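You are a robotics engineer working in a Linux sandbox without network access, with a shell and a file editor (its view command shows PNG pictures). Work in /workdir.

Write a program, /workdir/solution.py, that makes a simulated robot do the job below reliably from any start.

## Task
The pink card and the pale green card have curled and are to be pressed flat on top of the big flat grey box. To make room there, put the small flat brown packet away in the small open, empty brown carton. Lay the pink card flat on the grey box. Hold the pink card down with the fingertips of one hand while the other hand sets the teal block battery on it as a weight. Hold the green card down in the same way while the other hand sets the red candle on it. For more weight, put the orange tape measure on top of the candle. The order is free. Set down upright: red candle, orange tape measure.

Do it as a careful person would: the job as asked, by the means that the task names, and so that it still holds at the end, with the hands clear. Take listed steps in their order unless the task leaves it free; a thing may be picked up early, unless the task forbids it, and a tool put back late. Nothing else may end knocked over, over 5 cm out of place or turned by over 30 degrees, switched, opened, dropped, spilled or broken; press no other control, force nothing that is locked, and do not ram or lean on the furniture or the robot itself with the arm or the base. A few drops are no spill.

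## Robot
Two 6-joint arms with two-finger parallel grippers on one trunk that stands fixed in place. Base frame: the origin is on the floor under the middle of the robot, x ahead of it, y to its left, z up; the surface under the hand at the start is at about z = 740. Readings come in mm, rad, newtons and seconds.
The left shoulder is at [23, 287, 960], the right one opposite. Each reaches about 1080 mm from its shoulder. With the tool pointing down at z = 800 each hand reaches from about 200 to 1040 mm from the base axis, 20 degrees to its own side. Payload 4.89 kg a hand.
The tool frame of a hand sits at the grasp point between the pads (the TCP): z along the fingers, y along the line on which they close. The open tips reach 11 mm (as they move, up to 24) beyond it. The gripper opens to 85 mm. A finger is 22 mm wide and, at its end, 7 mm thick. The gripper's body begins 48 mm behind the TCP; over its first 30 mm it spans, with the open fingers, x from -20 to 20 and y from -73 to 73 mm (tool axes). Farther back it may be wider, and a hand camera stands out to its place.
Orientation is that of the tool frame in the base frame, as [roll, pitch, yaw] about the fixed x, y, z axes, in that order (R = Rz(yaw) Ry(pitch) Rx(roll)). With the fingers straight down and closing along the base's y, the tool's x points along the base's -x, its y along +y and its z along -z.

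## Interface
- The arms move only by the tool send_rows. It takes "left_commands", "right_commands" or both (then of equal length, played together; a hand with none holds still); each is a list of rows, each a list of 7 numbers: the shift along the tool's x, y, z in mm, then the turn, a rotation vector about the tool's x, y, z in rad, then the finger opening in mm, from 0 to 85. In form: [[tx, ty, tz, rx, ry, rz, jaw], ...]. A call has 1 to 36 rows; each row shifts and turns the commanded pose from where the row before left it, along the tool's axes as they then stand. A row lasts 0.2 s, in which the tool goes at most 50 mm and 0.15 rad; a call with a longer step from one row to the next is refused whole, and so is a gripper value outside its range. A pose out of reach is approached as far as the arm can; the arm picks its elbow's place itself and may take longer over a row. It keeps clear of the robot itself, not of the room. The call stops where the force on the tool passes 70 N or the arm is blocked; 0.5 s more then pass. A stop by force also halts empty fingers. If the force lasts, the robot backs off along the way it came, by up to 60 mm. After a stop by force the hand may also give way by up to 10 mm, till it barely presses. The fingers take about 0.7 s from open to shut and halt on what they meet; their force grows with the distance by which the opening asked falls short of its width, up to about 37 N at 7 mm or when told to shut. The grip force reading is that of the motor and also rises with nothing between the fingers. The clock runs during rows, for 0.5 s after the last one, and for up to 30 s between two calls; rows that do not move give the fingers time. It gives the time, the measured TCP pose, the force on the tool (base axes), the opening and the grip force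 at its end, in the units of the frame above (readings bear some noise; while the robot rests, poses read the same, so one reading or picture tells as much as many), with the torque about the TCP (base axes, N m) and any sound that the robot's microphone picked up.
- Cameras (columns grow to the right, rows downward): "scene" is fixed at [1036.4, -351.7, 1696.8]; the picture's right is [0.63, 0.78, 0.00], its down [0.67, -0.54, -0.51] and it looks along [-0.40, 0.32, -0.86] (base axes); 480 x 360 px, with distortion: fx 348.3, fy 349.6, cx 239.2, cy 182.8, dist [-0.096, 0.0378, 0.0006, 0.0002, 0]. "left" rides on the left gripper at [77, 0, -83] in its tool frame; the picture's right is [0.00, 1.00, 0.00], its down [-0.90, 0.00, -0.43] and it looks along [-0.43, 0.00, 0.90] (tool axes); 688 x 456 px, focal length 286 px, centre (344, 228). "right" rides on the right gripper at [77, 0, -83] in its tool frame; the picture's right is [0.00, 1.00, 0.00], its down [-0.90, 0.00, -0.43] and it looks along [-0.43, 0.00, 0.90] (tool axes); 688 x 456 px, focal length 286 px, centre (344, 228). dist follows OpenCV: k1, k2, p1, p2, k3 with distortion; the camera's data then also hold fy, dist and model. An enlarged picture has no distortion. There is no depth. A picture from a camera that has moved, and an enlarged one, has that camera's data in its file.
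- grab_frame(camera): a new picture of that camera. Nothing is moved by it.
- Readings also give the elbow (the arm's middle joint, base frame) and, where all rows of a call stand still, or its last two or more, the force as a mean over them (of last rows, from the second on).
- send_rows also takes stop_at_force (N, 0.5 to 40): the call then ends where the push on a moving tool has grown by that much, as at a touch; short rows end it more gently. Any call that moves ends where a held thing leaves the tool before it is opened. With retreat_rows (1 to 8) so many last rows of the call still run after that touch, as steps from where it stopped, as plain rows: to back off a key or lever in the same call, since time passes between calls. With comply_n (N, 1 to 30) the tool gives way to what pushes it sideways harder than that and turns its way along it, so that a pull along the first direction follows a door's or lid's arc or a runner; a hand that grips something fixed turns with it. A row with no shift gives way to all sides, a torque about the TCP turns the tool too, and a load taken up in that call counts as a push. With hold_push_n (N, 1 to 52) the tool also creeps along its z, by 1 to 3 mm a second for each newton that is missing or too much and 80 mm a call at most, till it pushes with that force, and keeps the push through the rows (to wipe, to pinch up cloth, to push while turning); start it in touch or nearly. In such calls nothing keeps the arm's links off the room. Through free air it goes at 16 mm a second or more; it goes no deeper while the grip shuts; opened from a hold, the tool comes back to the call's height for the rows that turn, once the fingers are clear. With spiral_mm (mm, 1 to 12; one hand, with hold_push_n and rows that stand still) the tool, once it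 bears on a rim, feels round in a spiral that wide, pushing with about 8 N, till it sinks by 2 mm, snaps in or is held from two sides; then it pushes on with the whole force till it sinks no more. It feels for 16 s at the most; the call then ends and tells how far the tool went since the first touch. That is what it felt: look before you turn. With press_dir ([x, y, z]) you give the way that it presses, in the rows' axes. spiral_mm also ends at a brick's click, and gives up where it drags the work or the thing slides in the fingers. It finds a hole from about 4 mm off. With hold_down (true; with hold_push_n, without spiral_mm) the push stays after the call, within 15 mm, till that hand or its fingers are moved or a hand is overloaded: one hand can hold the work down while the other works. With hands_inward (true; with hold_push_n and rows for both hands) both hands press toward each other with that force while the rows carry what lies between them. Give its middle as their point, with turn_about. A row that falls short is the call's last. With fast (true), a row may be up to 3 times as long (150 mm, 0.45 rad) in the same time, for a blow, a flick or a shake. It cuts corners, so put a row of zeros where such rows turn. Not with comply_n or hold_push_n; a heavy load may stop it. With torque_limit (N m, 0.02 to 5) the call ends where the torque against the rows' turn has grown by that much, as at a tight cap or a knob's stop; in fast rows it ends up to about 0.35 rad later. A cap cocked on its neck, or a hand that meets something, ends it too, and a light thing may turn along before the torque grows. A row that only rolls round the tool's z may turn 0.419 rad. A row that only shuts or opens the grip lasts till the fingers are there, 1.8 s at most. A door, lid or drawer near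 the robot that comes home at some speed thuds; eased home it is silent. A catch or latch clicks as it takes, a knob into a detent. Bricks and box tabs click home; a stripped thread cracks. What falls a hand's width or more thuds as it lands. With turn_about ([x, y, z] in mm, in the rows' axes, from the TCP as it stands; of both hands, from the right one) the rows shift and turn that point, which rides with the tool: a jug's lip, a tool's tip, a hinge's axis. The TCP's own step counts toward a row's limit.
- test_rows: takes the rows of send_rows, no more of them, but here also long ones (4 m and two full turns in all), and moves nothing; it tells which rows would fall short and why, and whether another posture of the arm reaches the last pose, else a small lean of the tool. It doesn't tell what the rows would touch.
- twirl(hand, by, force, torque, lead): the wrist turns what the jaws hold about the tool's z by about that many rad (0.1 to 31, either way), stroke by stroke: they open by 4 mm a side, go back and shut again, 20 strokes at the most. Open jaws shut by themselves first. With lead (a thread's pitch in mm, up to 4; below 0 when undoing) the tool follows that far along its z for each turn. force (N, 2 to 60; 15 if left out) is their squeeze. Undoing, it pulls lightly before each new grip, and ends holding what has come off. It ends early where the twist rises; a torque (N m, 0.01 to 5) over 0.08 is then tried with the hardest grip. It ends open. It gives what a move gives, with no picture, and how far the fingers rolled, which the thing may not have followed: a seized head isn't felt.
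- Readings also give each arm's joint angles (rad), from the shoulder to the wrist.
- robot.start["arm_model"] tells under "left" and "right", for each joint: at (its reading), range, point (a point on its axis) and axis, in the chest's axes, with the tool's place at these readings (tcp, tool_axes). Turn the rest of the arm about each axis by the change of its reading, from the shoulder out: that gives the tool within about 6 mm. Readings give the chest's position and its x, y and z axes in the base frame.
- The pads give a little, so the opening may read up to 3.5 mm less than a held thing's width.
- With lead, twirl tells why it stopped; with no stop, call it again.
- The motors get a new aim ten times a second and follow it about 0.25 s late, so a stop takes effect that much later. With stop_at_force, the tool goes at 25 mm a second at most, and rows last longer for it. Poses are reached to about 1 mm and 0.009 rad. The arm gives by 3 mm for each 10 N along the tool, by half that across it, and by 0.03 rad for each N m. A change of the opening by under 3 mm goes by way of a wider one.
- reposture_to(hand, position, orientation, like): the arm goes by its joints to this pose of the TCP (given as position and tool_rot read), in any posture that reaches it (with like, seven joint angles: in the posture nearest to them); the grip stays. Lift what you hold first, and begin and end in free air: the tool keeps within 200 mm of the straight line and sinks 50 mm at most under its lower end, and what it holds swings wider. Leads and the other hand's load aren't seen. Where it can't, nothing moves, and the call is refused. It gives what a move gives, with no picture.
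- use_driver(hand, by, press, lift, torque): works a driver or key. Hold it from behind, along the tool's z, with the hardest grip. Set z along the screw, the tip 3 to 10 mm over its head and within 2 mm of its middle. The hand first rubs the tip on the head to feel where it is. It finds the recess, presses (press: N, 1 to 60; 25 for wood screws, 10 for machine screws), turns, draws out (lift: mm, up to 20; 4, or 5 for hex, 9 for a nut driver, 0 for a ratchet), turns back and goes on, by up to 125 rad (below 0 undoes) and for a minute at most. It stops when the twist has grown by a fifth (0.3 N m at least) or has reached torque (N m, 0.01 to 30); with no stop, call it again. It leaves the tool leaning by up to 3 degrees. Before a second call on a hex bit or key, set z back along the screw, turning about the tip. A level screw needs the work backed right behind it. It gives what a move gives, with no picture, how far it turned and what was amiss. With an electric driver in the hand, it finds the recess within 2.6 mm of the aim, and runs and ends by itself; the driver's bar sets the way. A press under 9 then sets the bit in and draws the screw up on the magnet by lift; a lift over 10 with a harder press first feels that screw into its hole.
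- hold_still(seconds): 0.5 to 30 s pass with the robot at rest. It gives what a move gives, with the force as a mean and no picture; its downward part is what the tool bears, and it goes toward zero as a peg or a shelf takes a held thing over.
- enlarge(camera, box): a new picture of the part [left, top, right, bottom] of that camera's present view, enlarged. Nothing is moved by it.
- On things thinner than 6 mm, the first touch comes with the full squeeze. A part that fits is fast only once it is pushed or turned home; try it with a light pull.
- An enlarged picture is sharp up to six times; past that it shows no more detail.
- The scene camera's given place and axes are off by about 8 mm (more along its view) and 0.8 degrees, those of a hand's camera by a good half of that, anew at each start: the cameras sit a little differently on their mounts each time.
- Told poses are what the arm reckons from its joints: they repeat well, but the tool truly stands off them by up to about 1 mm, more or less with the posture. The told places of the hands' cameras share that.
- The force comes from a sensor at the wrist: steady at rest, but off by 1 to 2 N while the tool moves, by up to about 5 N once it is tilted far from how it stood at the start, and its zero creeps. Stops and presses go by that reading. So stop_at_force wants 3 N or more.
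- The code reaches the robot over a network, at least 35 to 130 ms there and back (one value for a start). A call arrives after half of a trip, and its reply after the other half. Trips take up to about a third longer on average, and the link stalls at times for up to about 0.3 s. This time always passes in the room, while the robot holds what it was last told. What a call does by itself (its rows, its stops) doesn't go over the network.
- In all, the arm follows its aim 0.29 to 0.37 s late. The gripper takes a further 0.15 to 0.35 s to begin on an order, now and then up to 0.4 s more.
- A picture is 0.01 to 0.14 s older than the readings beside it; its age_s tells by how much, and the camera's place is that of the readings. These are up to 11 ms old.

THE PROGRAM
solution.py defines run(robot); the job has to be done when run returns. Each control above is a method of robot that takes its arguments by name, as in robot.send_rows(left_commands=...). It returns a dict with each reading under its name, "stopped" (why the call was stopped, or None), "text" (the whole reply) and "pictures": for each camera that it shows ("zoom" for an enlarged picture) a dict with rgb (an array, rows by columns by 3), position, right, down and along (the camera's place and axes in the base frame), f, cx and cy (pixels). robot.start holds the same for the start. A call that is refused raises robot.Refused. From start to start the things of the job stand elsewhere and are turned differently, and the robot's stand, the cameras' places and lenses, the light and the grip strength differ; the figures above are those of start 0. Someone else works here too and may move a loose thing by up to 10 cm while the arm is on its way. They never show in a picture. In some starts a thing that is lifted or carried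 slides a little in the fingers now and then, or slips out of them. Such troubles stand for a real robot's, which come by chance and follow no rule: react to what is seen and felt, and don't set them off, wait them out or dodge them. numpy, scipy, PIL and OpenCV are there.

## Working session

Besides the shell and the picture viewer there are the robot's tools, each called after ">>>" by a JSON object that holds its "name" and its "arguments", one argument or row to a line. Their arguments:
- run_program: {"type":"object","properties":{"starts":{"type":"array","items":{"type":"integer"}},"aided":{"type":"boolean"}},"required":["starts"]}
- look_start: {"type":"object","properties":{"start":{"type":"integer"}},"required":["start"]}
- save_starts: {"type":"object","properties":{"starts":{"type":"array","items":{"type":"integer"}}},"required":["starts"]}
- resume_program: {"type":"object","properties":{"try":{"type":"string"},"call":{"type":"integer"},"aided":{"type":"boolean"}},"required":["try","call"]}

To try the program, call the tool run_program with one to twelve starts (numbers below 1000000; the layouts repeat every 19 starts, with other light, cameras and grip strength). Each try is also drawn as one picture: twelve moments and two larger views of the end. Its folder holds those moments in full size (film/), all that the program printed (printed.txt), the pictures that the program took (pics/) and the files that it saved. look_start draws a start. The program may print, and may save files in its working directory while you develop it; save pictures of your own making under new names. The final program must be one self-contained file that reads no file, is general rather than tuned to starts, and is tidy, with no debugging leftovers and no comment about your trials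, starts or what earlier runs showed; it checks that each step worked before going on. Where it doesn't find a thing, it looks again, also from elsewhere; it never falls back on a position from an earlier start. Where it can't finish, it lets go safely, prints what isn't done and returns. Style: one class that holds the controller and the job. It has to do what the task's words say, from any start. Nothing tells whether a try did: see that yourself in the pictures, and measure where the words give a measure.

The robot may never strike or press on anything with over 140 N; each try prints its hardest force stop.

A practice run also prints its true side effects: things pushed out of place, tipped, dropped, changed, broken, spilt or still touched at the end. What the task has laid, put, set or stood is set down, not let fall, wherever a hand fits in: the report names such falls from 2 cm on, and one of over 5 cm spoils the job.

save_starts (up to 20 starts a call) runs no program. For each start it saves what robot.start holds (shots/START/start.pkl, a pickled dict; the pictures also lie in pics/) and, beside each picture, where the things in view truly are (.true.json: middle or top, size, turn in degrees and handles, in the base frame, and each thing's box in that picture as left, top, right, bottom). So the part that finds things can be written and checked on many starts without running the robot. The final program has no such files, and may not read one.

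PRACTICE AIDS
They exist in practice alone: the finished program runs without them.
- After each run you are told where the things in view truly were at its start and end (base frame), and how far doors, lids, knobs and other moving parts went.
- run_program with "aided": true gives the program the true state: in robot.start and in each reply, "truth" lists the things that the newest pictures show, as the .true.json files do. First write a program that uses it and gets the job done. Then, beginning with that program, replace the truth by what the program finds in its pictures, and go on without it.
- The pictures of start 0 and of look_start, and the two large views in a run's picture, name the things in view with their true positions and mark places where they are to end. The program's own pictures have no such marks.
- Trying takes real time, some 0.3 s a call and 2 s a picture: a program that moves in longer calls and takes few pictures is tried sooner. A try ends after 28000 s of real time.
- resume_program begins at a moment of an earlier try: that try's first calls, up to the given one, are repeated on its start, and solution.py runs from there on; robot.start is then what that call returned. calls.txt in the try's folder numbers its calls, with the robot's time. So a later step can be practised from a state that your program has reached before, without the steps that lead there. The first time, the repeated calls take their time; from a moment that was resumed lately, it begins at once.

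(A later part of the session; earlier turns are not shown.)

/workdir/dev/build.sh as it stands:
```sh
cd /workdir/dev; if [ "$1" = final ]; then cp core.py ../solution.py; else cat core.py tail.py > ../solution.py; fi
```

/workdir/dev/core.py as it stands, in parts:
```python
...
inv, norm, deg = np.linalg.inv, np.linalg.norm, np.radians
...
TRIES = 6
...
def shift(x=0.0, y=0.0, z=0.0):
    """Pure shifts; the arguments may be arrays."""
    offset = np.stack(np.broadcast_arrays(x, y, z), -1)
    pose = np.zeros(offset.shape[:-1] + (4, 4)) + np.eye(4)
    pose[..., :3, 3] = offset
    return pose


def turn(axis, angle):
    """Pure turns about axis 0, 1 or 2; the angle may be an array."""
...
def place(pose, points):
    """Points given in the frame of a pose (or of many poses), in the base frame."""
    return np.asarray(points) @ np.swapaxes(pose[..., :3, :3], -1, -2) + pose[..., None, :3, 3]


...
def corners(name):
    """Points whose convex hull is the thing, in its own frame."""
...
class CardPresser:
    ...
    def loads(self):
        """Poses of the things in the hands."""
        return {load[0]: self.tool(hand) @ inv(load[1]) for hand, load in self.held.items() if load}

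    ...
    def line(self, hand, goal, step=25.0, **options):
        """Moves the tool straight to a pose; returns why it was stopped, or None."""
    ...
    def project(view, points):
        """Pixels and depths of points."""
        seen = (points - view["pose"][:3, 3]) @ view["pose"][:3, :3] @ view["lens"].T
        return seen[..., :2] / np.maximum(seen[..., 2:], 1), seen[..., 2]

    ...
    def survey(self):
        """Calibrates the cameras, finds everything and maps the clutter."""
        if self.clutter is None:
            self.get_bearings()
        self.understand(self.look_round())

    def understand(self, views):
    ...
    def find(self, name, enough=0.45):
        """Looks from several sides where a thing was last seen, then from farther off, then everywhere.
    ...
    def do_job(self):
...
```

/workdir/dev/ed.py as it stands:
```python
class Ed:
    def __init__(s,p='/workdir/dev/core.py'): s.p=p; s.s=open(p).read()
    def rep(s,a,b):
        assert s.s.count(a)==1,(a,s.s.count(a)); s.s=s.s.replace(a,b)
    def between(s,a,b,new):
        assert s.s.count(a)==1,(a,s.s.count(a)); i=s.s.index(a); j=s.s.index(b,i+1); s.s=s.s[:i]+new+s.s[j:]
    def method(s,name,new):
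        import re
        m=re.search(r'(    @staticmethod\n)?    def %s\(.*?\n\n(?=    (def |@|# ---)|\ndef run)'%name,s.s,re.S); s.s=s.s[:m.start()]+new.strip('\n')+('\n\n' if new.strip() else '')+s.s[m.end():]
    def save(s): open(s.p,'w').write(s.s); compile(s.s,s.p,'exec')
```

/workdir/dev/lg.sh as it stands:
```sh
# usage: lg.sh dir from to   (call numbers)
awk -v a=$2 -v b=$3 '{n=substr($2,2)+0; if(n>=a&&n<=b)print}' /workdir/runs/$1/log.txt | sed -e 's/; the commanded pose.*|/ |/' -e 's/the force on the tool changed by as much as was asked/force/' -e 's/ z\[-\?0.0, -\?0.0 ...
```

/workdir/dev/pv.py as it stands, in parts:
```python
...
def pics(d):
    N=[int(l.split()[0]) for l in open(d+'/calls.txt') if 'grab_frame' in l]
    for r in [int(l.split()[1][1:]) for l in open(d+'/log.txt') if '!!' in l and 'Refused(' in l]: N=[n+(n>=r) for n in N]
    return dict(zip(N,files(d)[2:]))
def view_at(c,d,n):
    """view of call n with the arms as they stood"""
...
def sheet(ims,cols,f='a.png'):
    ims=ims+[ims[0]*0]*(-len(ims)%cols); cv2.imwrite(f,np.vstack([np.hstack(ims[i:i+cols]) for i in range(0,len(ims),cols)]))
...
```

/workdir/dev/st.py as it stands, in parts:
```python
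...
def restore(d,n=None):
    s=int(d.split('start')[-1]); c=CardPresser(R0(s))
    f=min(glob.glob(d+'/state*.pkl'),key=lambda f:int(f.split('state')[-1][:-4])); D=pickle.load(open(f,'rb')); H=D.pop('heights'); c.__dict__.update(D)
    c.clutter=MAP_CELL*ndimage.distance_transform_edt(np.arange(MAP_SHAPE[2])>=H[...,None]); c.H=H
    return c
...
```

```bash
cd /workdir/dev; grep -c leant ../runs/023*/texts.txt | tr '\n' ' '; echo; bash lg.sh 023_start156 33 50 170; echo; bash lg.sh 023_start163 125 270 150 | grep -v -e '=track' -e make_way -e 'find ' -e '=settle' -e 'top_candle' -e 'take tape'
```

```text
../runs/023_start152/texts.txt:0 ../runs/023_start153/texts.txt:0 ../runs/023_start154/texts.txt:0 ../runs/023_start155/texts.txt:0 ../runs/023_start156/texts.txt:0 ../runs/023_start157/texts.txt:0 ../runs/023_start158/texts.txt:0 ../runs/023_start159/texts.txt:0 ../runs/023_start160/texts.txt:0 ../runs/023_start161/texts.txt:0 ../runs/023_start162/texts.txt:0 ../runs/023_start163/texts.txt:0 
#33 understand 20v
#33 =understand packet<[600.8, -100.6, 839] y-2> pink card<[385.6, -153.5, 856.1] y-1 z[0.07, -0.07, 0.99]> green card<[673.3, 16.6, 830.5] y-2> battery<[381.9, 322.2, 74
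#33 work_on packet . 0
#33 stow_packet
#33 take packet .
#34 =travel right <[552.3, -97.1, 900.6] y178 z[0.34, -0.01, -0.94]> gap 85.0 q[0.41 0.3 2.03 2.65 1.72 0.42]
#36 =track packet True <[600.5, -100.8, 839] y-2> [0.65]
#39 =set_jaw 45.00 right <[566.9, -100.5, 854.7] y178 z[0.34, -0.02, -0.94]> gap 60.0
#40 carry right . .
#41 =travel right <[497.1, -418.3, 956.4] y165 z[-0.54, -0.35, -0.76]> gap 60.0 q[-0.09 0.29 1.72 1.43 1.97 0.16]
#42 =track_carton <[512, -414, 840] y90>
#44 stop: stopped in row 23 (right hand): force | []
#44 =touch_down 13.39 right <[512.6, -418.1, 846.4] y165 z[-0.54, -0.35, -0.76]> gap 60.0
#45 =set_jaw 85.00 right <[512.6, -418.1, 846.4] y165 z[-0.54, -0.35, -0.76]> gap 85.0
#47 =track_carton <[512, -414, 840] y90>
#47 work_on pink card . 0
#47 lay_card
#47 find pink card
#48 =travel right <[492.2, -153.4, 968.5] y-180 z[-0.42, -0, -0.91]> gap 85.0 q[0.24 0.29 1.64 1.51 1.47 0.21]
#49 =track pink card True <[386.9, -149.9, 856.9] y-0 z[0.09, -0.06, 0.99]> [0.40]
#50 =travel right <[379.3, -149.6, 993.6] y180 z[0.42, 0, -0.91]> gap 85.0 q[ 0.5 -0.27 2.36 2.48 1.77 0.46]

#125 =travel left <[750.3, 175, 1012.2] y60 z[-0, 0.01, -1]> gap 85.0 q[ 0.16 0.58 1.14 1.72 1.58 -1.93]
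#128 =travel right <[748.9, 169.5, 986.8] y-120 z[0.35, 0.61, -0.71]> gap 84.8 q[ 0.45 0.79 1.21 2.69 1.17 -0.45]
#131 =travel left <[784, 186, 965.4] y105 z[-0.1, 0.37, -0.92]> gap 85.0 q[ 0.24 0.84 0.82 1.46 1.91 -1.02]
#136 =set_jaw 45.00 left <[776.7, 215.3, 893.8] y106 z[-0.1, 0.37, -0.92]> gap 59.1
#138 =travel right <[889, 0.7, 904.8] y-169 z[0.69, 0.14, -0.71]> gap 0.0 q[0.35 0.95 1.15 2.88 1.68 0.11]
#143 stop: stopped in row 10 (right hand): force | []
#143 =touch_down -0.99 right <[889.5, 2.6, 855] y-169 z[0.7, 0.14, -0.7]> gap 0.0
#144 =hold_down right <[889.4, 2.5, 854.6] y-169 z[0.7, 0.14, -0.7]> gap 0.0
#144 carry left . . A
#145 =travel left <[926, 60.6, 939.8] y1 z[0.39, 0.01, -0.92]> gap 58.7 q[ 0.28 1.02 0.7 2.1 1.69 -2.86]
#147 =check_grasp <[927.8, 61.4, 902.7] y-109> [0.28]
#150 stop: stopped in row 13 (left hand): force | []
#150 =touch_down -1.58 left <[926.7, 60.3, 901.5] y1 z[0.39, 0.01, -0.92]> gap 58.7
#151 =set_jaw 83.70 left <[926.5, 60.3, 901.8] y1 z[0.39, 0.01, -0.92]> gap 84.5
#155 work_on tape measure . 0
#157 =travel left <[604.4, -173.4, 857.5] y-17 z[-0.37, 0.11, -0.92]> gap 84.5 q[ 0.62 1.17 0.42 1.21 1.44 -2.85]
#162 =set_jaw 45.00 left <[575.6, -163.3, 785.1] y-23 z[-0.36, 0.14, -0.92]> gap 60.4
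#163 carry left . .
#164 stop: stopped in row 25 (left hand): the held thing left the tool | []
#165 =set_jaw 60.00 left <[729, -92.1, 909] y54 z[-0.08, -0.04, -1]> gap 60.4
#165 !! travel RuntimeError('the tape measure slipped out of the fingers') 
#165 work_on tape measure . 1
#167 =travel right <[733.8, -138.1, 921.8] y150 z[0, -0, -1]> gap 85.0 q[0.21 0.63 1.3 1.93 1.57 0.73]
#169 =travel right <[724.3, -57.1, 893.4] y90 z[-0, -0.42, -0.91]> gap 85.0 q[0.45 0.87 0.97 1.64 1.96 2.06]
#171 =travel right <[598.5, -64.8, 953.8] y180 z[0.7, 0, -0.71]> gap 85.0 q[0.5 0.38 2.04 3.14 1.92 0.38]
#173 =travel right <[724.7, -75.8, 837.8] y-91 z[0, 0.13, -0.99]> gap 85.0 q[ 0.26 0.74 1.37 2.14 1.45 -1.29]
#178 =set_jaw 53.00 right <[722.9, -67.6, 761.8] y-93 z[0.01, 0.14, -0.99]> gap 68.3
#179 put_back right
#179 carry right . .
#180 stop: stopped in row 8 (right hand): the held thing left the tool | []
#181 =set_jaw 68.00 right <[724.2, -66.2, 921.7] y-95 z[0.01, 0.13, -0.99]> gap 68.0
#181 !! travel RuntimeError('the tape measure slipped out of the fingers') 
#182 =travel right <[723.6, -17.9, 921.1] y-90 z[-0, 0, -1]> gap 85.0 q[ 0.37 0.74 1.11 1.85 1.57 -1.2 ]
#184 =travel right <[720.4, -59.4, 893.9] y120 z[0.22, -0.37, -0.9]> gap 85.0 q[0.46 0.74 1.26 2.04 2.01 1.5 ]
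#186 =travel right <[724.7, -76.6, 837.7] y-94 z[0.01, 0.13, -0.99]> gap 85.0 q[ 0.26 0.73 1.38 2.15 1.45 -1.24]
#192 =travel right <[673.4, -69.5, 835.6] y176 z[-0.38, 0.03, -0.92]> gap 85.0 q[0.28 0.84 1.11 1.58 1.44 0.33]
#197 =set_jaw 45.00 right <[644.7, -66, 764.9] y177 z[-0.39, 0.02, -0.92]> gap 60.1
#199 =set_jaw 60.00 right <[644.3, -66.1, 819.8] y176 z[-0.38, 0.03, -0.93]> gap 60.1
#199 !! take RuntimeError('the tape measure slipped out of the fingers') 
#199 work_on tape measure . 2
#200 =travel right <[691.2, -65.8, 921.3] y-180 z[0, -0, -1]> gap 85.0 q[0.33 0.62 1.32 1.94 1.57 0.33]
#203 =travel left <[641.9, -60.7, 893.5] y30 z[-0.37, -0.21, -0.91]> gap 85.0 q[ 0.4 0.82 1.03 1.58 1.23 -2.27]
#205 =travel right <[526.6, -127.2, 954.5] y-150 z[0.62, 0.36, -0.7]> gap 85.0 q[ 0.21 0.15 2.4 3.32 1.35 -0.22]
#208 =travel left <[603.4, -68.2, 835.3] y7 z[0.38, 0.04, -0.93]> gap 85.0 q[ 0.63 0.69 1.6 2.58 1.83 -2.43]
#213 =set_jaw 45.00 left <[631, -65.9, 764.1] y7 z[0.38, 0.05, -0.93]> gap 60.1
#215 =set_jaw 60.00 left <[631.2, -65.7, 819.5] y7 z[0.38, 0.05, -0.92]> gap 60.4
#215 !! take RuntimeError('the tape measure slipped out of the fingers') 
#215 work_on tape measure . 3
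#215 look_round
#216 =travel left <[501.7, 166.4, 1290.2] y180 z[-0.26, 0, -0.97]> gap 60.4 q[0.23 0.24 0.86 0.85 1.52 0.22]
#217 =travel right <[502.1, -272.9, 1289.7] y180 z[-0.26, -0.01, -0.97]> gap 85.0 q[0.03 0.14 0.99 0.87 1.57 0.03]
#247 understand 20v
#247 =understand green card<[929.4, 47.8, 830.5] y86> battery<[868.6, 170.8, 840.3] y54> candle<[928.5, 61.5, 865.7] y-109> pink card<[855.6, 155.9, 8
#248 =travel right <[675.5, -40.2, 904] y-150 z[-0.01, 0, -1]> gap 85.0 q[ 0.36 0.63 1.35 1.97 1.57 -0.16]
#251 =travel left <[641.7, -60.7, 895.1] y30 z[-0.37, -0.22, -0.9]> gap 85.0 q[ 0.4 0.83 1.02 1.57 1.22 -2.27]
#253 =travel right <[527, -127.4, 953.4] y-150 z[0.61, 0.36, -0.7]> gap 85.0 q[ 0.21 0.15 2.4 3.31 1.35 -0.22]
#256 =travel right <[666.7, -60.1, 835.6] y-173 z[-0.38, -0.05, -0.92]> gap 85.0 q[0.32 0.86 1.08 1.55 1.5 0.19]
#261 =set_jaw 45.00 right <[638.4, -62.6, 764.2] y-174 z[-0.38, -0.04, -0.93]> gap 60.1
#262 carry right . .
#264 =travel right <[920.8, 63.1, 982.9] y176 z[0.92, -0.05, -0.38]> gap 60.1 q[0.49 1.16 0.8 3.08 2.08 0.24]
#265 =travel left <[772.2, 61.4, 1132] y-0 z[0.42, 0.01, -0.91]> gap 85.0 q[ 0.34 0.52 1.09 2.03 1.72 -2.83]
#267 =check_grasp <[928.1, 62.1, 980.7] y86> [-0.20]
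#270 stop: stopped in row 11 (right hand): force | []
#270 =touch_down 0.84 right <[923.5, 62.9, 937.8] y175 z[0.92, -0.06, -0.38]> gap 60.1
```

```bash
cd /workdir/dev; python3 - <<'E'
import re
for l in open('../runs/023_start163/texts.txt'):
    n=int(l.split()[0])
    if n in (163,164,178,179,180,196,197,198,199,212,213,214,215,260,261,262):
        h='left' if n in(163,164) or 212<=n<=215 else 'right'
        g=lambda k: (re.search(h+'_'+k+r': (\[[^]]*\]|[-\d.]+)',l) or [0,'-'])[1]
        print(n,re.search(r'time: ([\d.]+)',l)[1],h,g('position'),g('force'),g('finger_gap'),g('finger_force'),'|',l[l.find('} ')+2:l.find('time:')][:80], re.findall(r'heard: [a-z, ]+',l))
E
bash lg.sh 023_start163 163 262 150 | grep '=track'; for r in ../runs/0{17,19,20,23}_*; do grep -h -B3 'slipped' $r/log.txt | grep -c 'left the tool' | tr '\n' ' '; grep -c "slipped" $r/log.txt | tr '\n' ';'; done; echo; grep -h '!! take.*slipped\|!! pick.*slipped' ../runs/0{13,17,19,20,23}_*/log.txt -H | cut -c1-140
```

```text
163 344.9 left [574.9, -162.5, 839.5] [0.2, -0.9, -1.6] 60.1 44.2 |  []
164 350.5 left [728.9, -92.6, 908.9] [0.2, -0.7, 0.7] 45.2 0.2 |  []
178 381.3 right [722.9, -67.6, 761.8] [0.7, 0.0, 0.4] 68.3 43.5 |  []
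179 383.0 right [723.0, -68.2, 817.5] [0.4, 0.7, -2.2] 68.3 44.4 |  []
180 385.2 right [724.2, -66.3, 921.7] [-0.1, 0.9, 0.1] 53.1 0.1 |  []
196 410.2 right [644.7, -65.9, 765.0] [0.0, 0.2, 0.3] 85.1 0.1 |  []
197 411.5 right [644.7, -66.0, 764.9] [0.2, -0.1, 0.4] 60.1 44.3 |  []
198 413.3 right [644.2, -66.1, 819.9] [0.4, -0.2, -0.1] 45.2 0.0 |  []
199 414.6 right [644.3, -66.1, 819.8] [0.3, 0.1, -0.1] 60.1 0.1 |  []
212 440.6 left [631.0, -65.9, 764.0] [-0.1, -0.1, -0.4] 85.1 0.0 |  []
213 442.1 left [631.0, -65.9, 764.1] [-0.1, -0.3, -0.8] 60.1 44.0 |  []
214 443.8 left [631.2, -65.7, 819.2] [0.1, -0.2, -0.8] 45.2 0.0 |  []
215 445.0 left [631.2, -65.7, 819.5] [0.2, -0.6, -0.9] 60.4 0.1 |  []
260 519.6 right [638.4, -62.5, 764.0] [0.0, 0.3, 0.7] 85.1 0.0 |  []
261 521.1 right [638.4, -62.6, 764.2] [-0.1, -0.1, 1.4] 60.1 43.4 |  []
262 522.8 right [638.5, -63.6, 818.3] [0.2, 0.2, -2.1] 60.1 44.1 |  []
#168 =track tape measure True <[723.9, -65, 757.5] y88 z[1, -0.03, 0]> [0.37]
#170 =track tape measure True <[724.3, -65.1, 757.5] y89 z[1, -0.02, 0]> [0.66]
#172 =track tape measure True <[724.3, -65.4, 757.5] y89 z[1, -0.02, 0]> [1.05]
#175 =track tape measure True <[722.7, -67.5, 757.5] y87 z[1, -0.05, 0]> [0.36]
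#183 =track tape measure True <[724.5, -66.4, 757.5] y86 z[1, -0.07, 0]> [0.37]
#185 =track tape measure True <[725.5, -65.8, 757.5] y86 z[1, -0.07, 0]> [0.74]
#188 =track tape measure True <[641.7, -67.8, 757.5] y86 z[1, -0.07, 0]> [0.51]
#191 =track tape measure True <[641.8, -67.8, 757.5] y86 z[1, -0.07, 0]> [0.53]
#194 =track tape measure True <[641.6, -65.7, 757.5] y87 z[1, -0.06, 0]> [0.54]
#201 =track tape measure True <[634.8, -64.7, 757.5] y97 z[-0.99, -0.11, -0]> [0.37]
#204 =track tape measure True <[634.6, -65.3, 757.5] y97 z[-0.99, -0.12, -0]> [0.69]
#206 =track tape measure True <[634.8, -65.4, 757.5] y97 z[-0.99, -0.11, -0]> [1.09]
#210 =track tape measure True <[633.7, -65.5, 757.5] y97 z[-0.99, -0.12, -0]> [0.66]
#249 =track tape measure True <[634.8, -64.1, 757.5] y97 z[0.99, 0.12, 0]> [0.39]
#252 =track tape measure True <[634.7, -64.2, 757.5] y97 z[0.99, 0.12, 0]> [0.71]
#254 =track tape measure True <[635, -64.2, 757.5] y97 z[0.99, 0.12, 0]> [1.08]
#258 =track tape measure True <[635.9, -64.2, 757.5] y97 z[0.99, 0.11, 0]> [0.72]
0 0;0 1;0 0;0 0;1 3;1 1;0 0;1 2;0 0;2 2;1 1;0 0;2 2;1 1;0 0;2 2;2 2;1 1;0 0;0 0;3 3;0 0;0 0;0 0;0 0;0 0;0 0;0 0;0 0;0 0;0 0;1 1;0 2;0 0;1 1;2 2;0 0;0 0;2 3;0 1;0 0;0 0;0 0;1 1;0 0;3 3;0 1;2 4;
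../runs/013_start91/log.txt:  63.5 #40     !! take RuntimeError('the packet slipped out of the fingers') 
../runs/013_start91/log.txt: 215.4 #99     !! take RuntimeError('the battery slipped out of the fingers') 
../runs/017_start106/log.txt:  64.8 #44     !! take RuntimeError('the packet slipped out of the fingers') 
../runs/017_start106/log.txt: 332.9 #155    !! take RuntimeError('the candle slipped out of the fingers') 
../runs/017_start111/log.txt: 165.6 #73     !! take RuntimeError('the battery slipped out of the fingers') 
../runs/019_start114/log.txt:  63.7 #41     !! take RuntimeError('the packet slipped out of the fingers') 
../runs/019_start115/log.txt:  64.1 #41     !! take RuntimeError('the packet slipped out of the fingers') 
../runs/019_start125/log.txt: 373.6 #153    !! take RuntimeError('the battery slipped out of the fingers') 
../runs/023_start154/log.txt:  63.0 #44     !! take RuntimeError('the packet slipped out of the fingers') 
../runs/023_start155/log.txt: 239.1 #110    !! take RuntimeError('the candle slipped out of the fingers') 
../runs/023_start161/log.txt:  60.4 #41     !! take RuntimeError('the packet slipped out of the fingers') 
../runs/023_start161/log.txt:  99.8 #59     !! take RuntimeError('the packet slipped out of the fingers') 
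../runs/023_start161/log.txt: 139.6 #77     !! take RuntimeError('the packet slipped out of the fingers') 
../runs/023_start163/log.txt: 414.6 #199    !! take RuntimeError('the tape measure slipped out of the fingers') 
../runs/023_start163/log.txt: 445.0 #215    !! take RuntimeError('the tape measure slipped out of the fingers') 
```

```bash
cd /workdir/dev; export OMP_NUM_THREADS=1; python3 - <<'E'
import glob,re
for d in sorted(glob.glob('../runs/01[1379]_*')+glob.glob('../runs/02[03]_*')):
    try: L=open(d+'/log.txt').read().split('\n')
    except: continue
    s=''
    for l in L:
        m=re.search(r'=set_jaw (-15|45|11|30|53|20|2)\.00 .*gap ([\d.]+)',l)
        if m and float(m[2])>float(m[1])+3: s+='o'
        if 'slipped' in l and '!!' in l: s=s[:-1]+('X' if '!! take' in l else 'x')
    if 'x' in s.lower(): print(d[-12:],s,end=' | ')
E
python3 - <<'E'
from pv import *
ims=[]
for d,ns in (('../runs/023_start156',(42,47)),('../runs/020_start151',(60,66))):
    p=pics(d)
    for n in ns:
        im=cv2.imread(p[n]+'.png'); ims.append(np.clip((im/255.)**0.6*290,0,255).astype(np.uint8))
sheet(ims,2)
E
```

```text
/011_start58 ooxooo | /011_start61 xoooo | /011_start64 oooXoo | /011_start70 xoxxooo | /013_start82 xoooo | /013_start91 XooXooo | /013_start94 ooooxxo | 017_start102 xoooo | 017_start106 XooooXoxo | 017_start107 ooooxo | 017_start111 oxXooo | /017_start96 xxoo | /017_start97 xoooo | 019_start114 Xxooooo | 019_start115 Xooooo | 019_start118 ooxoooxo | 019_start119 ooooxoxo | 019_start120 xooooo | 019_start125 xoxoXoooo | 020_start146 xoooo | 020_start147 xxooo | 020_start149 xoooo | 020_start151 xooxooooo | 023_start154 Xoxooxo | 023_start155 oooXoo | 023_start159 oooxoo | 023_start161 XXXooooo | 023_start162 xooooo | 023_start163 oooooxxXXo | 
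```

View /workdir/dev/a.png

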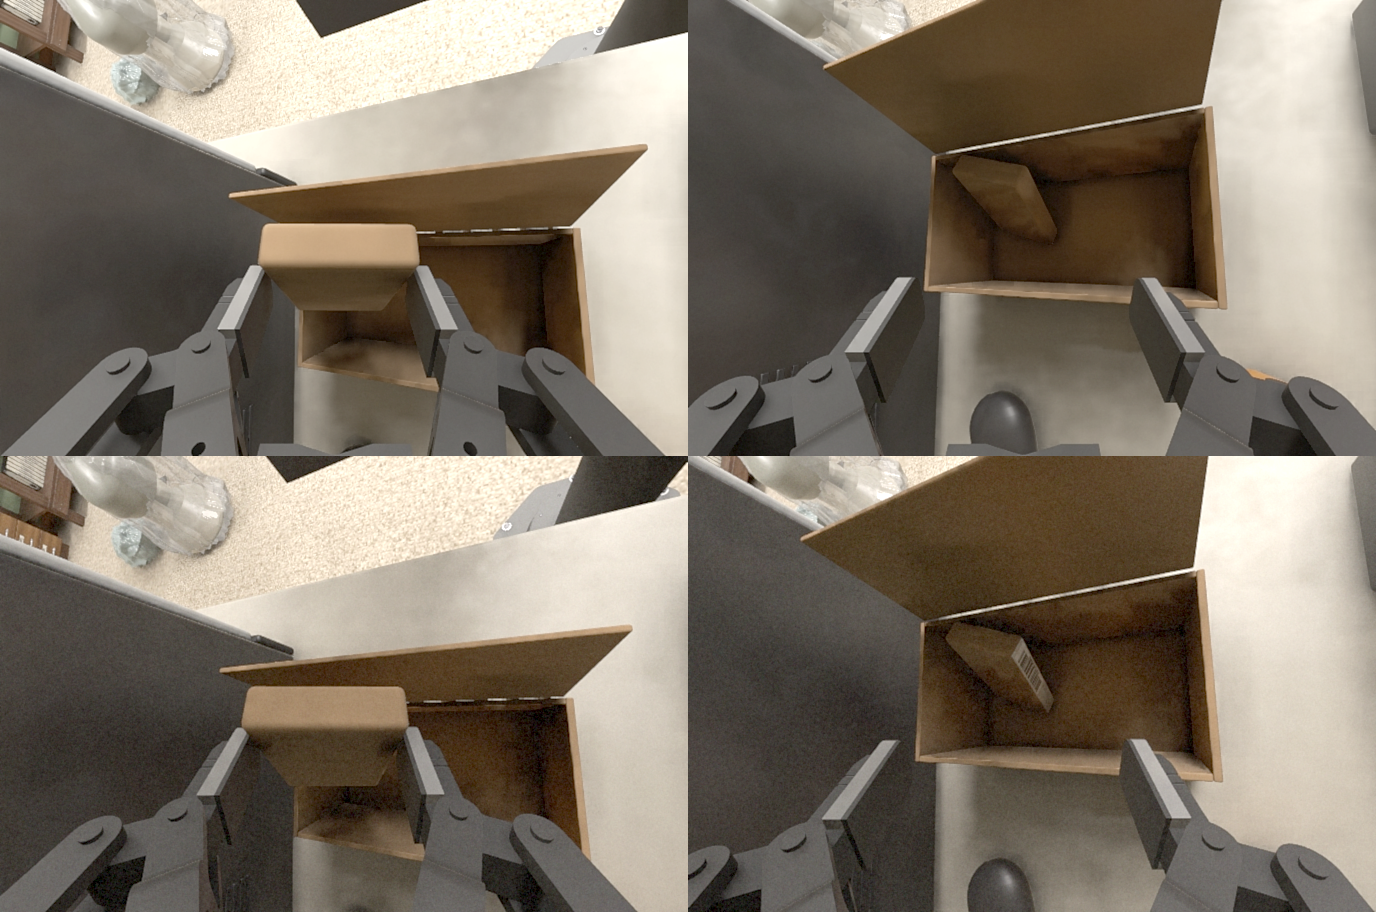

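```bash
cd /workdir/dev; export OMP_NUM_THREADS=1; python3 - <<'E'
import glob,re
for d in sorted(glob.glob('../runs/01[379]_*')+glob.glob('../runs/02[03]_*')):
    try: L=open(d+'/log.txt').read().split('\n')
    except: continue
    for i,l in enumerate(L):
        if '=track_carton' in l:
            t=[x for x in L[i:i+7] if '=touch_down' in x]
            if t:
                g=[x for x in L[:i] if '=set_jaw 45' in x][-1]; p=[x for x in L[:i] if '=track packet' in x][-1]
                f=lambda s,k:re.search(k,s)[1]
                import json,numpy as np
                off=np.linalg.norm(np.subtract(json.loads(f(g,r'<(\[[^]]*\])')),json.loads(f(p,r'<(\[[^]]*\])')))[:2])
                z=json.loads(f(t[0],r'z(\[[^]]*\])')); gz=json.loads(f(g,r'z(\[[^]]*\])'))
                print(d[-7:].strip('art'),'h',f(t[0],r'down ([-\w.]+)'),'z',z,'pick %.0f off %.0f'%(np.degrees(np.arccos(-gz[2])),off),end=' | '); break
E
```

```text
start76 h 0.27 z [-0.47, -0.35, -0.81] pick 30 off 35 | start79 h 0.46 z [-0.39, -0.37, -0.84] pick 31 off 35 | start81 h -0.27 z [-0.38, -0.37, -0.84] pick 31 off 34 | start84 h 0.29 z [-0.39, 0.01, -0.92] pick 30 off 36 | start86 h 0.55 z [-0.39, -0.39, -0.84] pick 30 off 35 | start87 h 16.10 z [-0.39, -0.37, -0.84] pick 30 off 34 | start89 h 0.42 z [-0.39, -0.37, -0.84] pick 30 off 35 | start91 h -1.95 z [-0.48, -0.36, -0.8] pick 30 off 35 | start92 h 3.42 z [-0.47, -0.35, -0.81] pick 31 off 34 | start93 h -0.24 z [-0.39, -0.37, -0.84] pick 30 off 35 | start94 h 3.98 z [-0.38, -0.38, -0.84] pick 31 off 35 | 100 h 2.55 z [-0.54, -0.34, -0.77] pick 20 off 33 | 103 h 0.64 z [-0.55, -0.0, -0.84] pick 20 off 33 | 104 h -1.23 z [-0.47, -0.1, -0.88] pick 30 off 35 | 106 h 0.01 z [-0.54, -0.34, -0.77] pick 20 off 33 | 107 h -0.91 z [-0.55, -0.34,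 -0.77] pick 20 off 34 | 109 h 0.67 z [-0.4, -0.0, -0.92] pick 30 off 35 | 111 h -0.37 z [-0.62, -0.24, -0.75] pick 8 off 32 | 113 h 0.96 z [-0.54, -0.34, -0.77] pick 20 off 34 | start99 h -0.59 z [-0.54, -0.34, -0.77] pick 20 off 34 | 114 h 0.85 z [-0.55, -0.33, -0.77] pick 20 off 33 | 115 h -0.40 z [-0.55, -0.34, -0.77] pick 20 off 33 | 117 h 1.44 z [-0.22, -0.1, -0.97] pick 40 off 36 | 118 h -0.05 z [-0.54, -0.34, -0.77] pick 20 off 34 | 119 h 3.14 z [-0.54, -0.34, -0.77] pick 20 off 34 | 120 h -1.91 z [-0.55, -0.34, -0.77] pick 20 off 33 | 122 h 0.55 z [-0.39, 0.01, -0.92] pick 30 off 36 | 124 h 1.31 z [-0.3, -0.3, -0.9] pick 31 off 34 | 125 h 3.77 z [-0.54, -0.34, -0.77] pick 20 off 34 | 128 h -0.66 z [-0.54, -0.09, -0.83] pick 20 off 33 | 130 h 0.22 z [-0.61, -0.24, -0.75] pick 11 off 31 | 131 h -1.28 z [-0.55, -0.34, -0.77] pick 20 off 33 | 135 h 1.32 z [-0.05, -0.1, -0.99] pick 50 off 38 | 138 h 2.72 z [-0.54, -0.35, -0.76] pick 20 off 33 | 140 h 1.03 z [-0.23, -0.39, -0.89] pick 41 off 36 | 141 h 1.52 z [-0.39, -0.0, -0.92] pick 30 off 34 | 142 h -0.39 z [-0.54, -0.35, -0.76] pick 20 off 33 | 144 h -0.75 z [-0.54, -0.35, -0.77] pick 20 off 34 | 145 h -2.03 z [-0.54, -0.34, -0.77] pick 20 off 34 | 148 h -1.90 z [-0.54, -0.34, -0.77] pick 20 off 34 | 151 h 11.22 z [-0.54, -0.34, -0.77] pick 20 off 34 | 152 h -1.48 z [-0.54, -0.34, -0.77] pick 20 off 33 | 153 h -1.29 z [-0.54, -0.34, -0.77] pick 20 off 34 | 154 h 0.75 z [-0.39, -0.38, -0.84] pick 30 off 35 | 155 h 1.15 z [-0.23, -0.1, -0.97] pick 40 off 36 | 156 h 13.39 z [-0.54, -0.35, -0.76] pick 20 off 34 | 157 h -0.99 z [-0.55, -0.34, -0.76] pick 20 off 32 | 158 h -1.13 z [-0.54, -0.35, -0.76] pick 20 off 33 | 159 h 2.45 z [-0.54, -0.34, -0.77] pick 20 off 33 | 160 h 0.68 z [-0.38, 0.0, -0.93] pick 31 off 35 |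 161 h -0.53 z [-0.55, -0.34, -0.77] pick 20 off 33 | 163 h 4.44 z [-0.54, -0.34, -0.77] pick 20 off 34 | 
```

```bash
cd /workdir/dev; export OMP_NUM_THREADS=1; python3 - <<'E'
from pv import *
ims=[]
for d in ('023_start156','020_start151','013_start87','023_start153','023_start157','023_start163'):
    d='../runs/'+d; L=open(d+'/log.txt').read().split('\n'); c=restore(d)
    i=[k for k,l in enumerate(L) if '=track_carton' in l][0]; n=int(re.search(r'#(\d+)',L[i])[1])
    g=[x for x in L[:i] if '=set_jaw 45' in x][-1]; p=[x for x in L[:i] if '=track packet' in x][-1]; ng=int(re.search(r'#(\d+)',g)[1])
    T={int(l.split()[0]):l for l in open(d+'/texts.txt')}
    def tool(k):
        a=shift(*json.loads(re.search(r'right_position: (\[[^]]*\])',T[k])[1])); a[:3,:3]=Rotation.from_euler('xyz',json.loads(re.search(r'right_tool_rot: (\[[^]]*\])',T[k])[1])).as_matrix(); return a
    m=re.search(r'<(\[[^]]*\]) y(-?\d+)',p); pose=shift(*json.loads(m[1]))@turn(2,deg(int(m[2])))
    grasp=inv(pose)@tool(ng); v=view_at(c,d,n); now=c.tool('right')@inv(grasp)
    for k in range(n-1,n+5):
        if k in T: print(d[-3:],k,tool(k)[:3,3],re.search(r'right_force: (\[[^]]*\])',T[k])[1],re.search(r'right_moment: (\[[^]]*\])',T[k])[1], 'foot',place(tool(k)@inv(grasp),corners('packet'))[:,2].min().round(), 'xmax',(place(tool(k)@inv(grasp),corners('packet'))[:,0].max()-c.carton[0,3]).round())
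    im=np.clip((v['rgb'][:,:,::-1]/255.)**0.6*290,0,255).astype(np.uint8).copy()
    px=c.project(v,place(now,corners('packet')))[0]
    for a in range(8):
        for b in (1,2,4):
            if a&b==0: cv2.line(im,tuple(px[a].astype(int).tolist()),tuple(px[a|b].astype(int).tolist()),(0,255,0),1)
    ims.append(cv2.resize(im[180:400,200:500],None,fx=1.5,fy=1.5))
sheet(ims,3)
E
```

```text
156 41 [ 497.1 -418.3  956.4] [1.3, -1.4, 0.2] [0.2, 0.17, -0.26] foot 868.0 xmax 32.0
156 43 [ 496.4 -417.3  958.4] [0.6, -2.0, -0.1] [0.25, 0.13, -0.27] foot 870.0 xmax 31.0
156 44 [ 512.6 -418.1  846.4] [0.2, -1.5, 1.8] [0.19, 0.11, -0.21] foot 758.0 xmax 47.0
156 45 [ 512.6 -418.1  846.4] [0.6, -1.9, 0.5] [0.26, 0.1, -0.27] foot 758.0 xmax 47.0
156 46 [ 562.2 -387.3  914.5] [0.3, -1.0, -0.3] [0.11, 0.12, -0.19] foot 825.0 xmax 97.0
151 59 [ 539.2 -366.3  958.3] [0.3, 1.5, -0.8] [-0.15, 0.07, 0.05] foot 870.0 xmax 30.0
151 61 [ 541.3 -366.5  957.7] [-0.2, 1.4, -0.9] [-0.14, -0.01, 0.09] foot 869.0 xmax 32.0
151 62 [ 556.7 -366.7  844.9] [0.1, 1.3, -0.7] [-0.14, 0.02, 0.06] foot 757.0 xmax 48.0
151 63 [ 557.  -366.7  843.7] [-0.1, 1.4, 1.1] [-0.17, -0.01, 0.07] foot 755.0 xmax 48.0
151 64 [ 557.  -366.7  843.7] [0.2, 1.6, -0.2] [-0.17, 0.02, 0.07] foot 755.0 xmax 48.0
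t87 48 [ 556.6 -372.   958.4] [0.4, -0.6, -0.9] [0.05, 0.1, -0.11] foot 869.0 xmax 41.0
t87 50 [ 552.6 -368.9  958.2] [-0.3, -0.9, -0.8] [0.12, -0.01, -0.08] foot 869.0 xmax 37.0
t87 51 [ 554.4 -369.1  849.3] [-0.1, -0.7, 1.1] [0.07, 0.05, -0.08] foot 760.0 xmax 39.0
t87 52 [ 554.3 -369.1  849.3] [0.3, -0.7, 0.0] [0.1, 0.03, -0.09] foot 760.0 xmax 39.0
t87 53 [ 587.7 -335.4  925. ] [0.3, -0.7, -1.0] [0.04, 0.11, -0.11] foot 836.0 xmax 72.0
153 41 [ 492.6 -414.3  957.1] [-0.2, -0.8, -1.0] [0.06, 0.04, -0.05] foot 869.0 xmax 32.0
153 43 [ 492.4 -413.6  957. ] [0.4, -0.4, -1.2] [0.0, 0.11, -0.06] foot 869.0 xmax 32.0
153 44 [ 507.  -413.9  844.1] [0.2, 0.3, -0.4] [-0.02, 0.03, -0.01] foot 756.0 xmax 46.0
153 45 [ 507.2 -414.2  831. ] [0.2, 0.4, 0.2] [-0.08, 0.05, 0.01] foot 743.0 xmax 47.0
153 46 [ 507.2 -414.2  831.1] [0.4, 0.4, -0.6] [-0.07, 0.08, 0.01] foot 743.0 xmax 47.0
157 41 [ 647.6 -365.9  954.5] [2.0, -0.5, -1.5] [0.03, 0.37, -0.15] foot 867.0 xmax 32.0
157 43 [ 646.5 -365.6  956.4] [1.9, -0.7, -2.3] [0.03, 0.42, -0.2] foot 869.0 xmax 31.0
157 44 [ 663.1 -365.2  842.4] [1.9, -0.5, -1.6] [0.05, 0.35, -0.15] foot 755.0 xmax 47.0
157 45 [ 662.7 -365.5  830.5] [1.9, -0.8, 0.3] [0.03, 0.31, -0.18] foot 743.0 xmax 47.0
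157 46 [ 662.7 -365.5  830.5] [2.2, -0.5, -1.7] [0.02, 0.41, -0.17] foot 743.0 xmax 47.0
163 44 [ 543.4 -363.9  957.7] [-0.2, -0.8, -0.5] [0.1, -0.07, -0.08] foot 869.0 xmax 30.0
163 46 [ 544.5 -364.8  957.7] [-0.7, 0.0, -0.7] [0.01, -0.08, 0.02] foot 869.0 xmax 31.0
163 47 [ 560.1 -364.6  844.5] [-0.4, -0.8, 0.1] [0.13, -0.11, -0.08] foot 756.0 xmax 47.0
163 48 [ 560.  -364.3  837.1] [-1.0, -1.0, 0.2] [0.09, -0.16, -0.03] foot 749.0 xmax 47.0
163 49 [ 560.2 -364.3  837. ] [-0.2, -0.3, -0.5] [0.04, -0.03, -0.04] foot 748.0 xmax 46.0
```

View /workdir/dev/a.png

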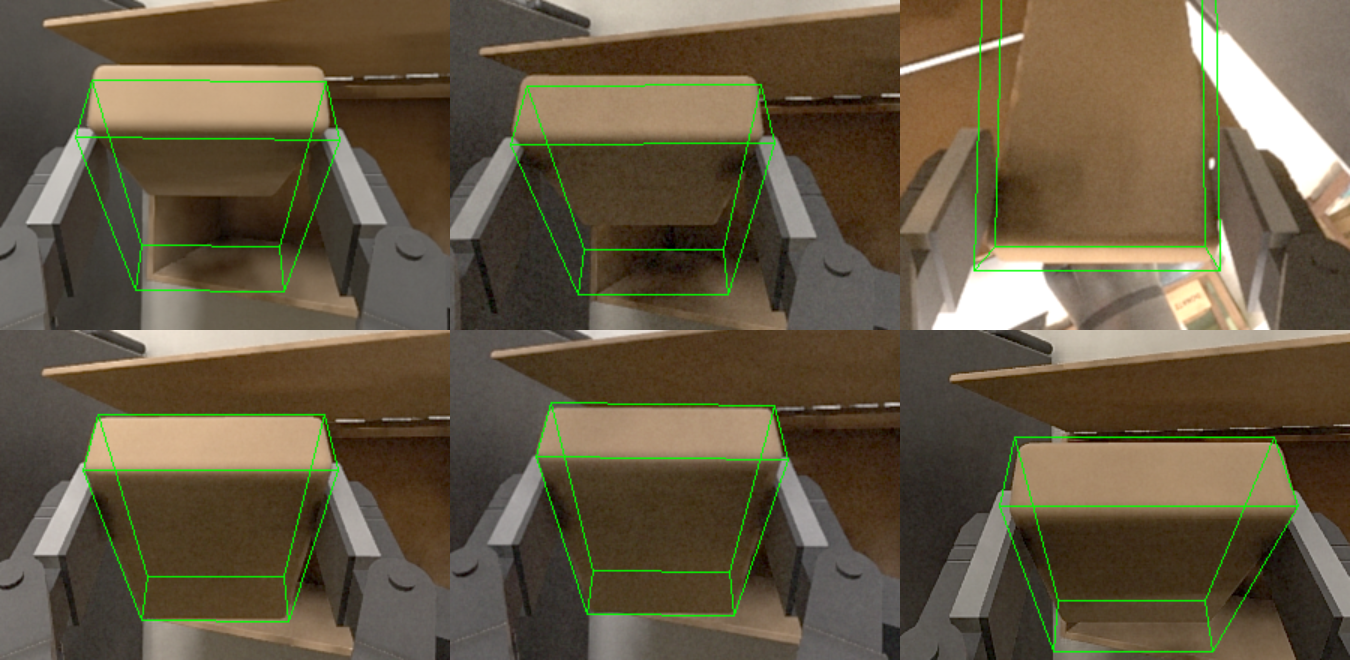

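```bash
cd /workdir/dev; export OMP_NUM_THREADS=1; python3 - <<'E'
from ed import Ed
e=Ed()
e.rep("TRIES = 6\n","TRIES, TRIES_IN_TURN = 12, 4\n")
e.rep("        if tries == 3:\n            self.survey()","        if tries % TRIES_IN_TURN == TRIES_IN_TURN - 1:\n            self.survey()")
e.rep("tries[name] >= TRIES - 2)","tries[name] >= TRIES_IN_TURN)")
e.rep('''    def do_job(self):
''','''    def do_job(self):
        """Works through the steps that are due, a stubborn one last, till a look at the result finds none left."""
''')
e.rep('''    def understand(self, views):
''','''    def understand(self, views):
        """Makes out the box, the carton, the things and the clutter in the pictures of a look round."""
''')
e.save()
E
cp core.py core_v12.py; bash build.sh final; awk 'length>120' ../solution.py | wc -l; python3 - <<'E'
import ast,re
s=open('/workdir/solution.py').read(); t=ast.parse(s)
names=[n.name for n in ast.walk(t) if isinstance(n,ast.FunctionDef)]+[x.id for n in t.body if isinstance(n,ast.Assign) for x in ast.walk(n.targets[0]) if isinstance(x,ast.Name)]+[a.asname or a.name for n in t.body if isinstance(n,(ast.Import,ast.ImportFrom)) for a in n.names]
print('unused:',[n for n in set(names) if len(re.findall(r'\b'+n+r'\b',s))<2]); print(len(s.split('\n')), 'open(' in s)
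E
tail -32 ../solution.py
```

```text
0
unused: ['run', '__init__']
1844 False
        if self.due(name):
            step()

    def do_job(self):
        """Works through the steps that are due, a stubborn one last, till a look at the result finds none left."""
        steps = {"packet": self.stow_packet,
                 "pink card": self.lay_card,
                 "battery": partial(self.weight_card, "battery"),
                 "candle": partial(self.weight_card, "candle"),
                 "tape measure": self.top_candle}
        tries, inspected = dict.fromkeys(steps, 0), False
        surveyed = any(self.attempt(self.survey) for _ in range(3))
        while surveyed:
            due = [name for name in steps if self.due(name) and tries[name] < TRIES]
            due.sort(key=lambda name: tries[name] >= TRIES_IN_TURN)
            if due:
                self.attempt(partial(self.work_on, due[0], steps[due[0]], tries[due[0]]))
                tries[due[0]] += 1
            elif inspected:
                break
            else:
                self.attempt(self.let_go)
                self.attempt(self.inspect)
            inspected = not due
        for hand in SIDE if surveyed else ():
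            self.attempt(partial(self.make_way, hand))
        missing = [name for name in steps if not self.in_place(name)]
        print("Not in place: " + ", ".join(missing) if missing else "The job is done.")


def run(robot):
    CardPresser(robot).do_job()
```

```bash
cd /workdir && wc -l solution.py && python -c "import ast,sys;ast.parse(open('solution.py').read())" && cp solution.py /tmp/final_check.py && bash dev/build.sh final && cmp solution.py /tmp/final_check.py && echo same && tail -20 solution.py && grep -n "open(\|import " solution.py
```

```text
1843 solution.py
same
        while surveyed:
            due = [name for name in steps if self.due(name) and tries[name] < TRIES]
            due.sort(key=lambda name: tries[name] >= TRIES_IN_TURN)
            if due:
                self.attempt(partial(self.work_on, due[0], steps[due[0]], tries[due[0]]))
                tries[due[0]] += 1
            elif inspected:
                break
            else:
                self.attempt(self.let_go)
                self.attempt(self.inspect)
            inspected = not due
        for hand in SIDE if surveyed else ():
            self.attempt(partial(self.make_way, hand))
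        missing = [name for name in steps if not self.in_place(name)]
        print("Not in place: " + ", ".join(missing) if missing else "The job is done.")


def run(robot):
    CardPresser(robot).do_job()
5:from functools import cache, partial
6:from itertools import islice, product
7:from operator import itemgetter
9:import cv2
10:import numpy as np
11:from scipy import ndimage
12:from scipy.optimize import least_squares
13:from scipy.sparse import coo_matrix
14:from scipy.sparse.csgraph import dijkstra
15:from scipy.spatial import cKDTree
16:from scipy.spatial.transform import Rotation
```

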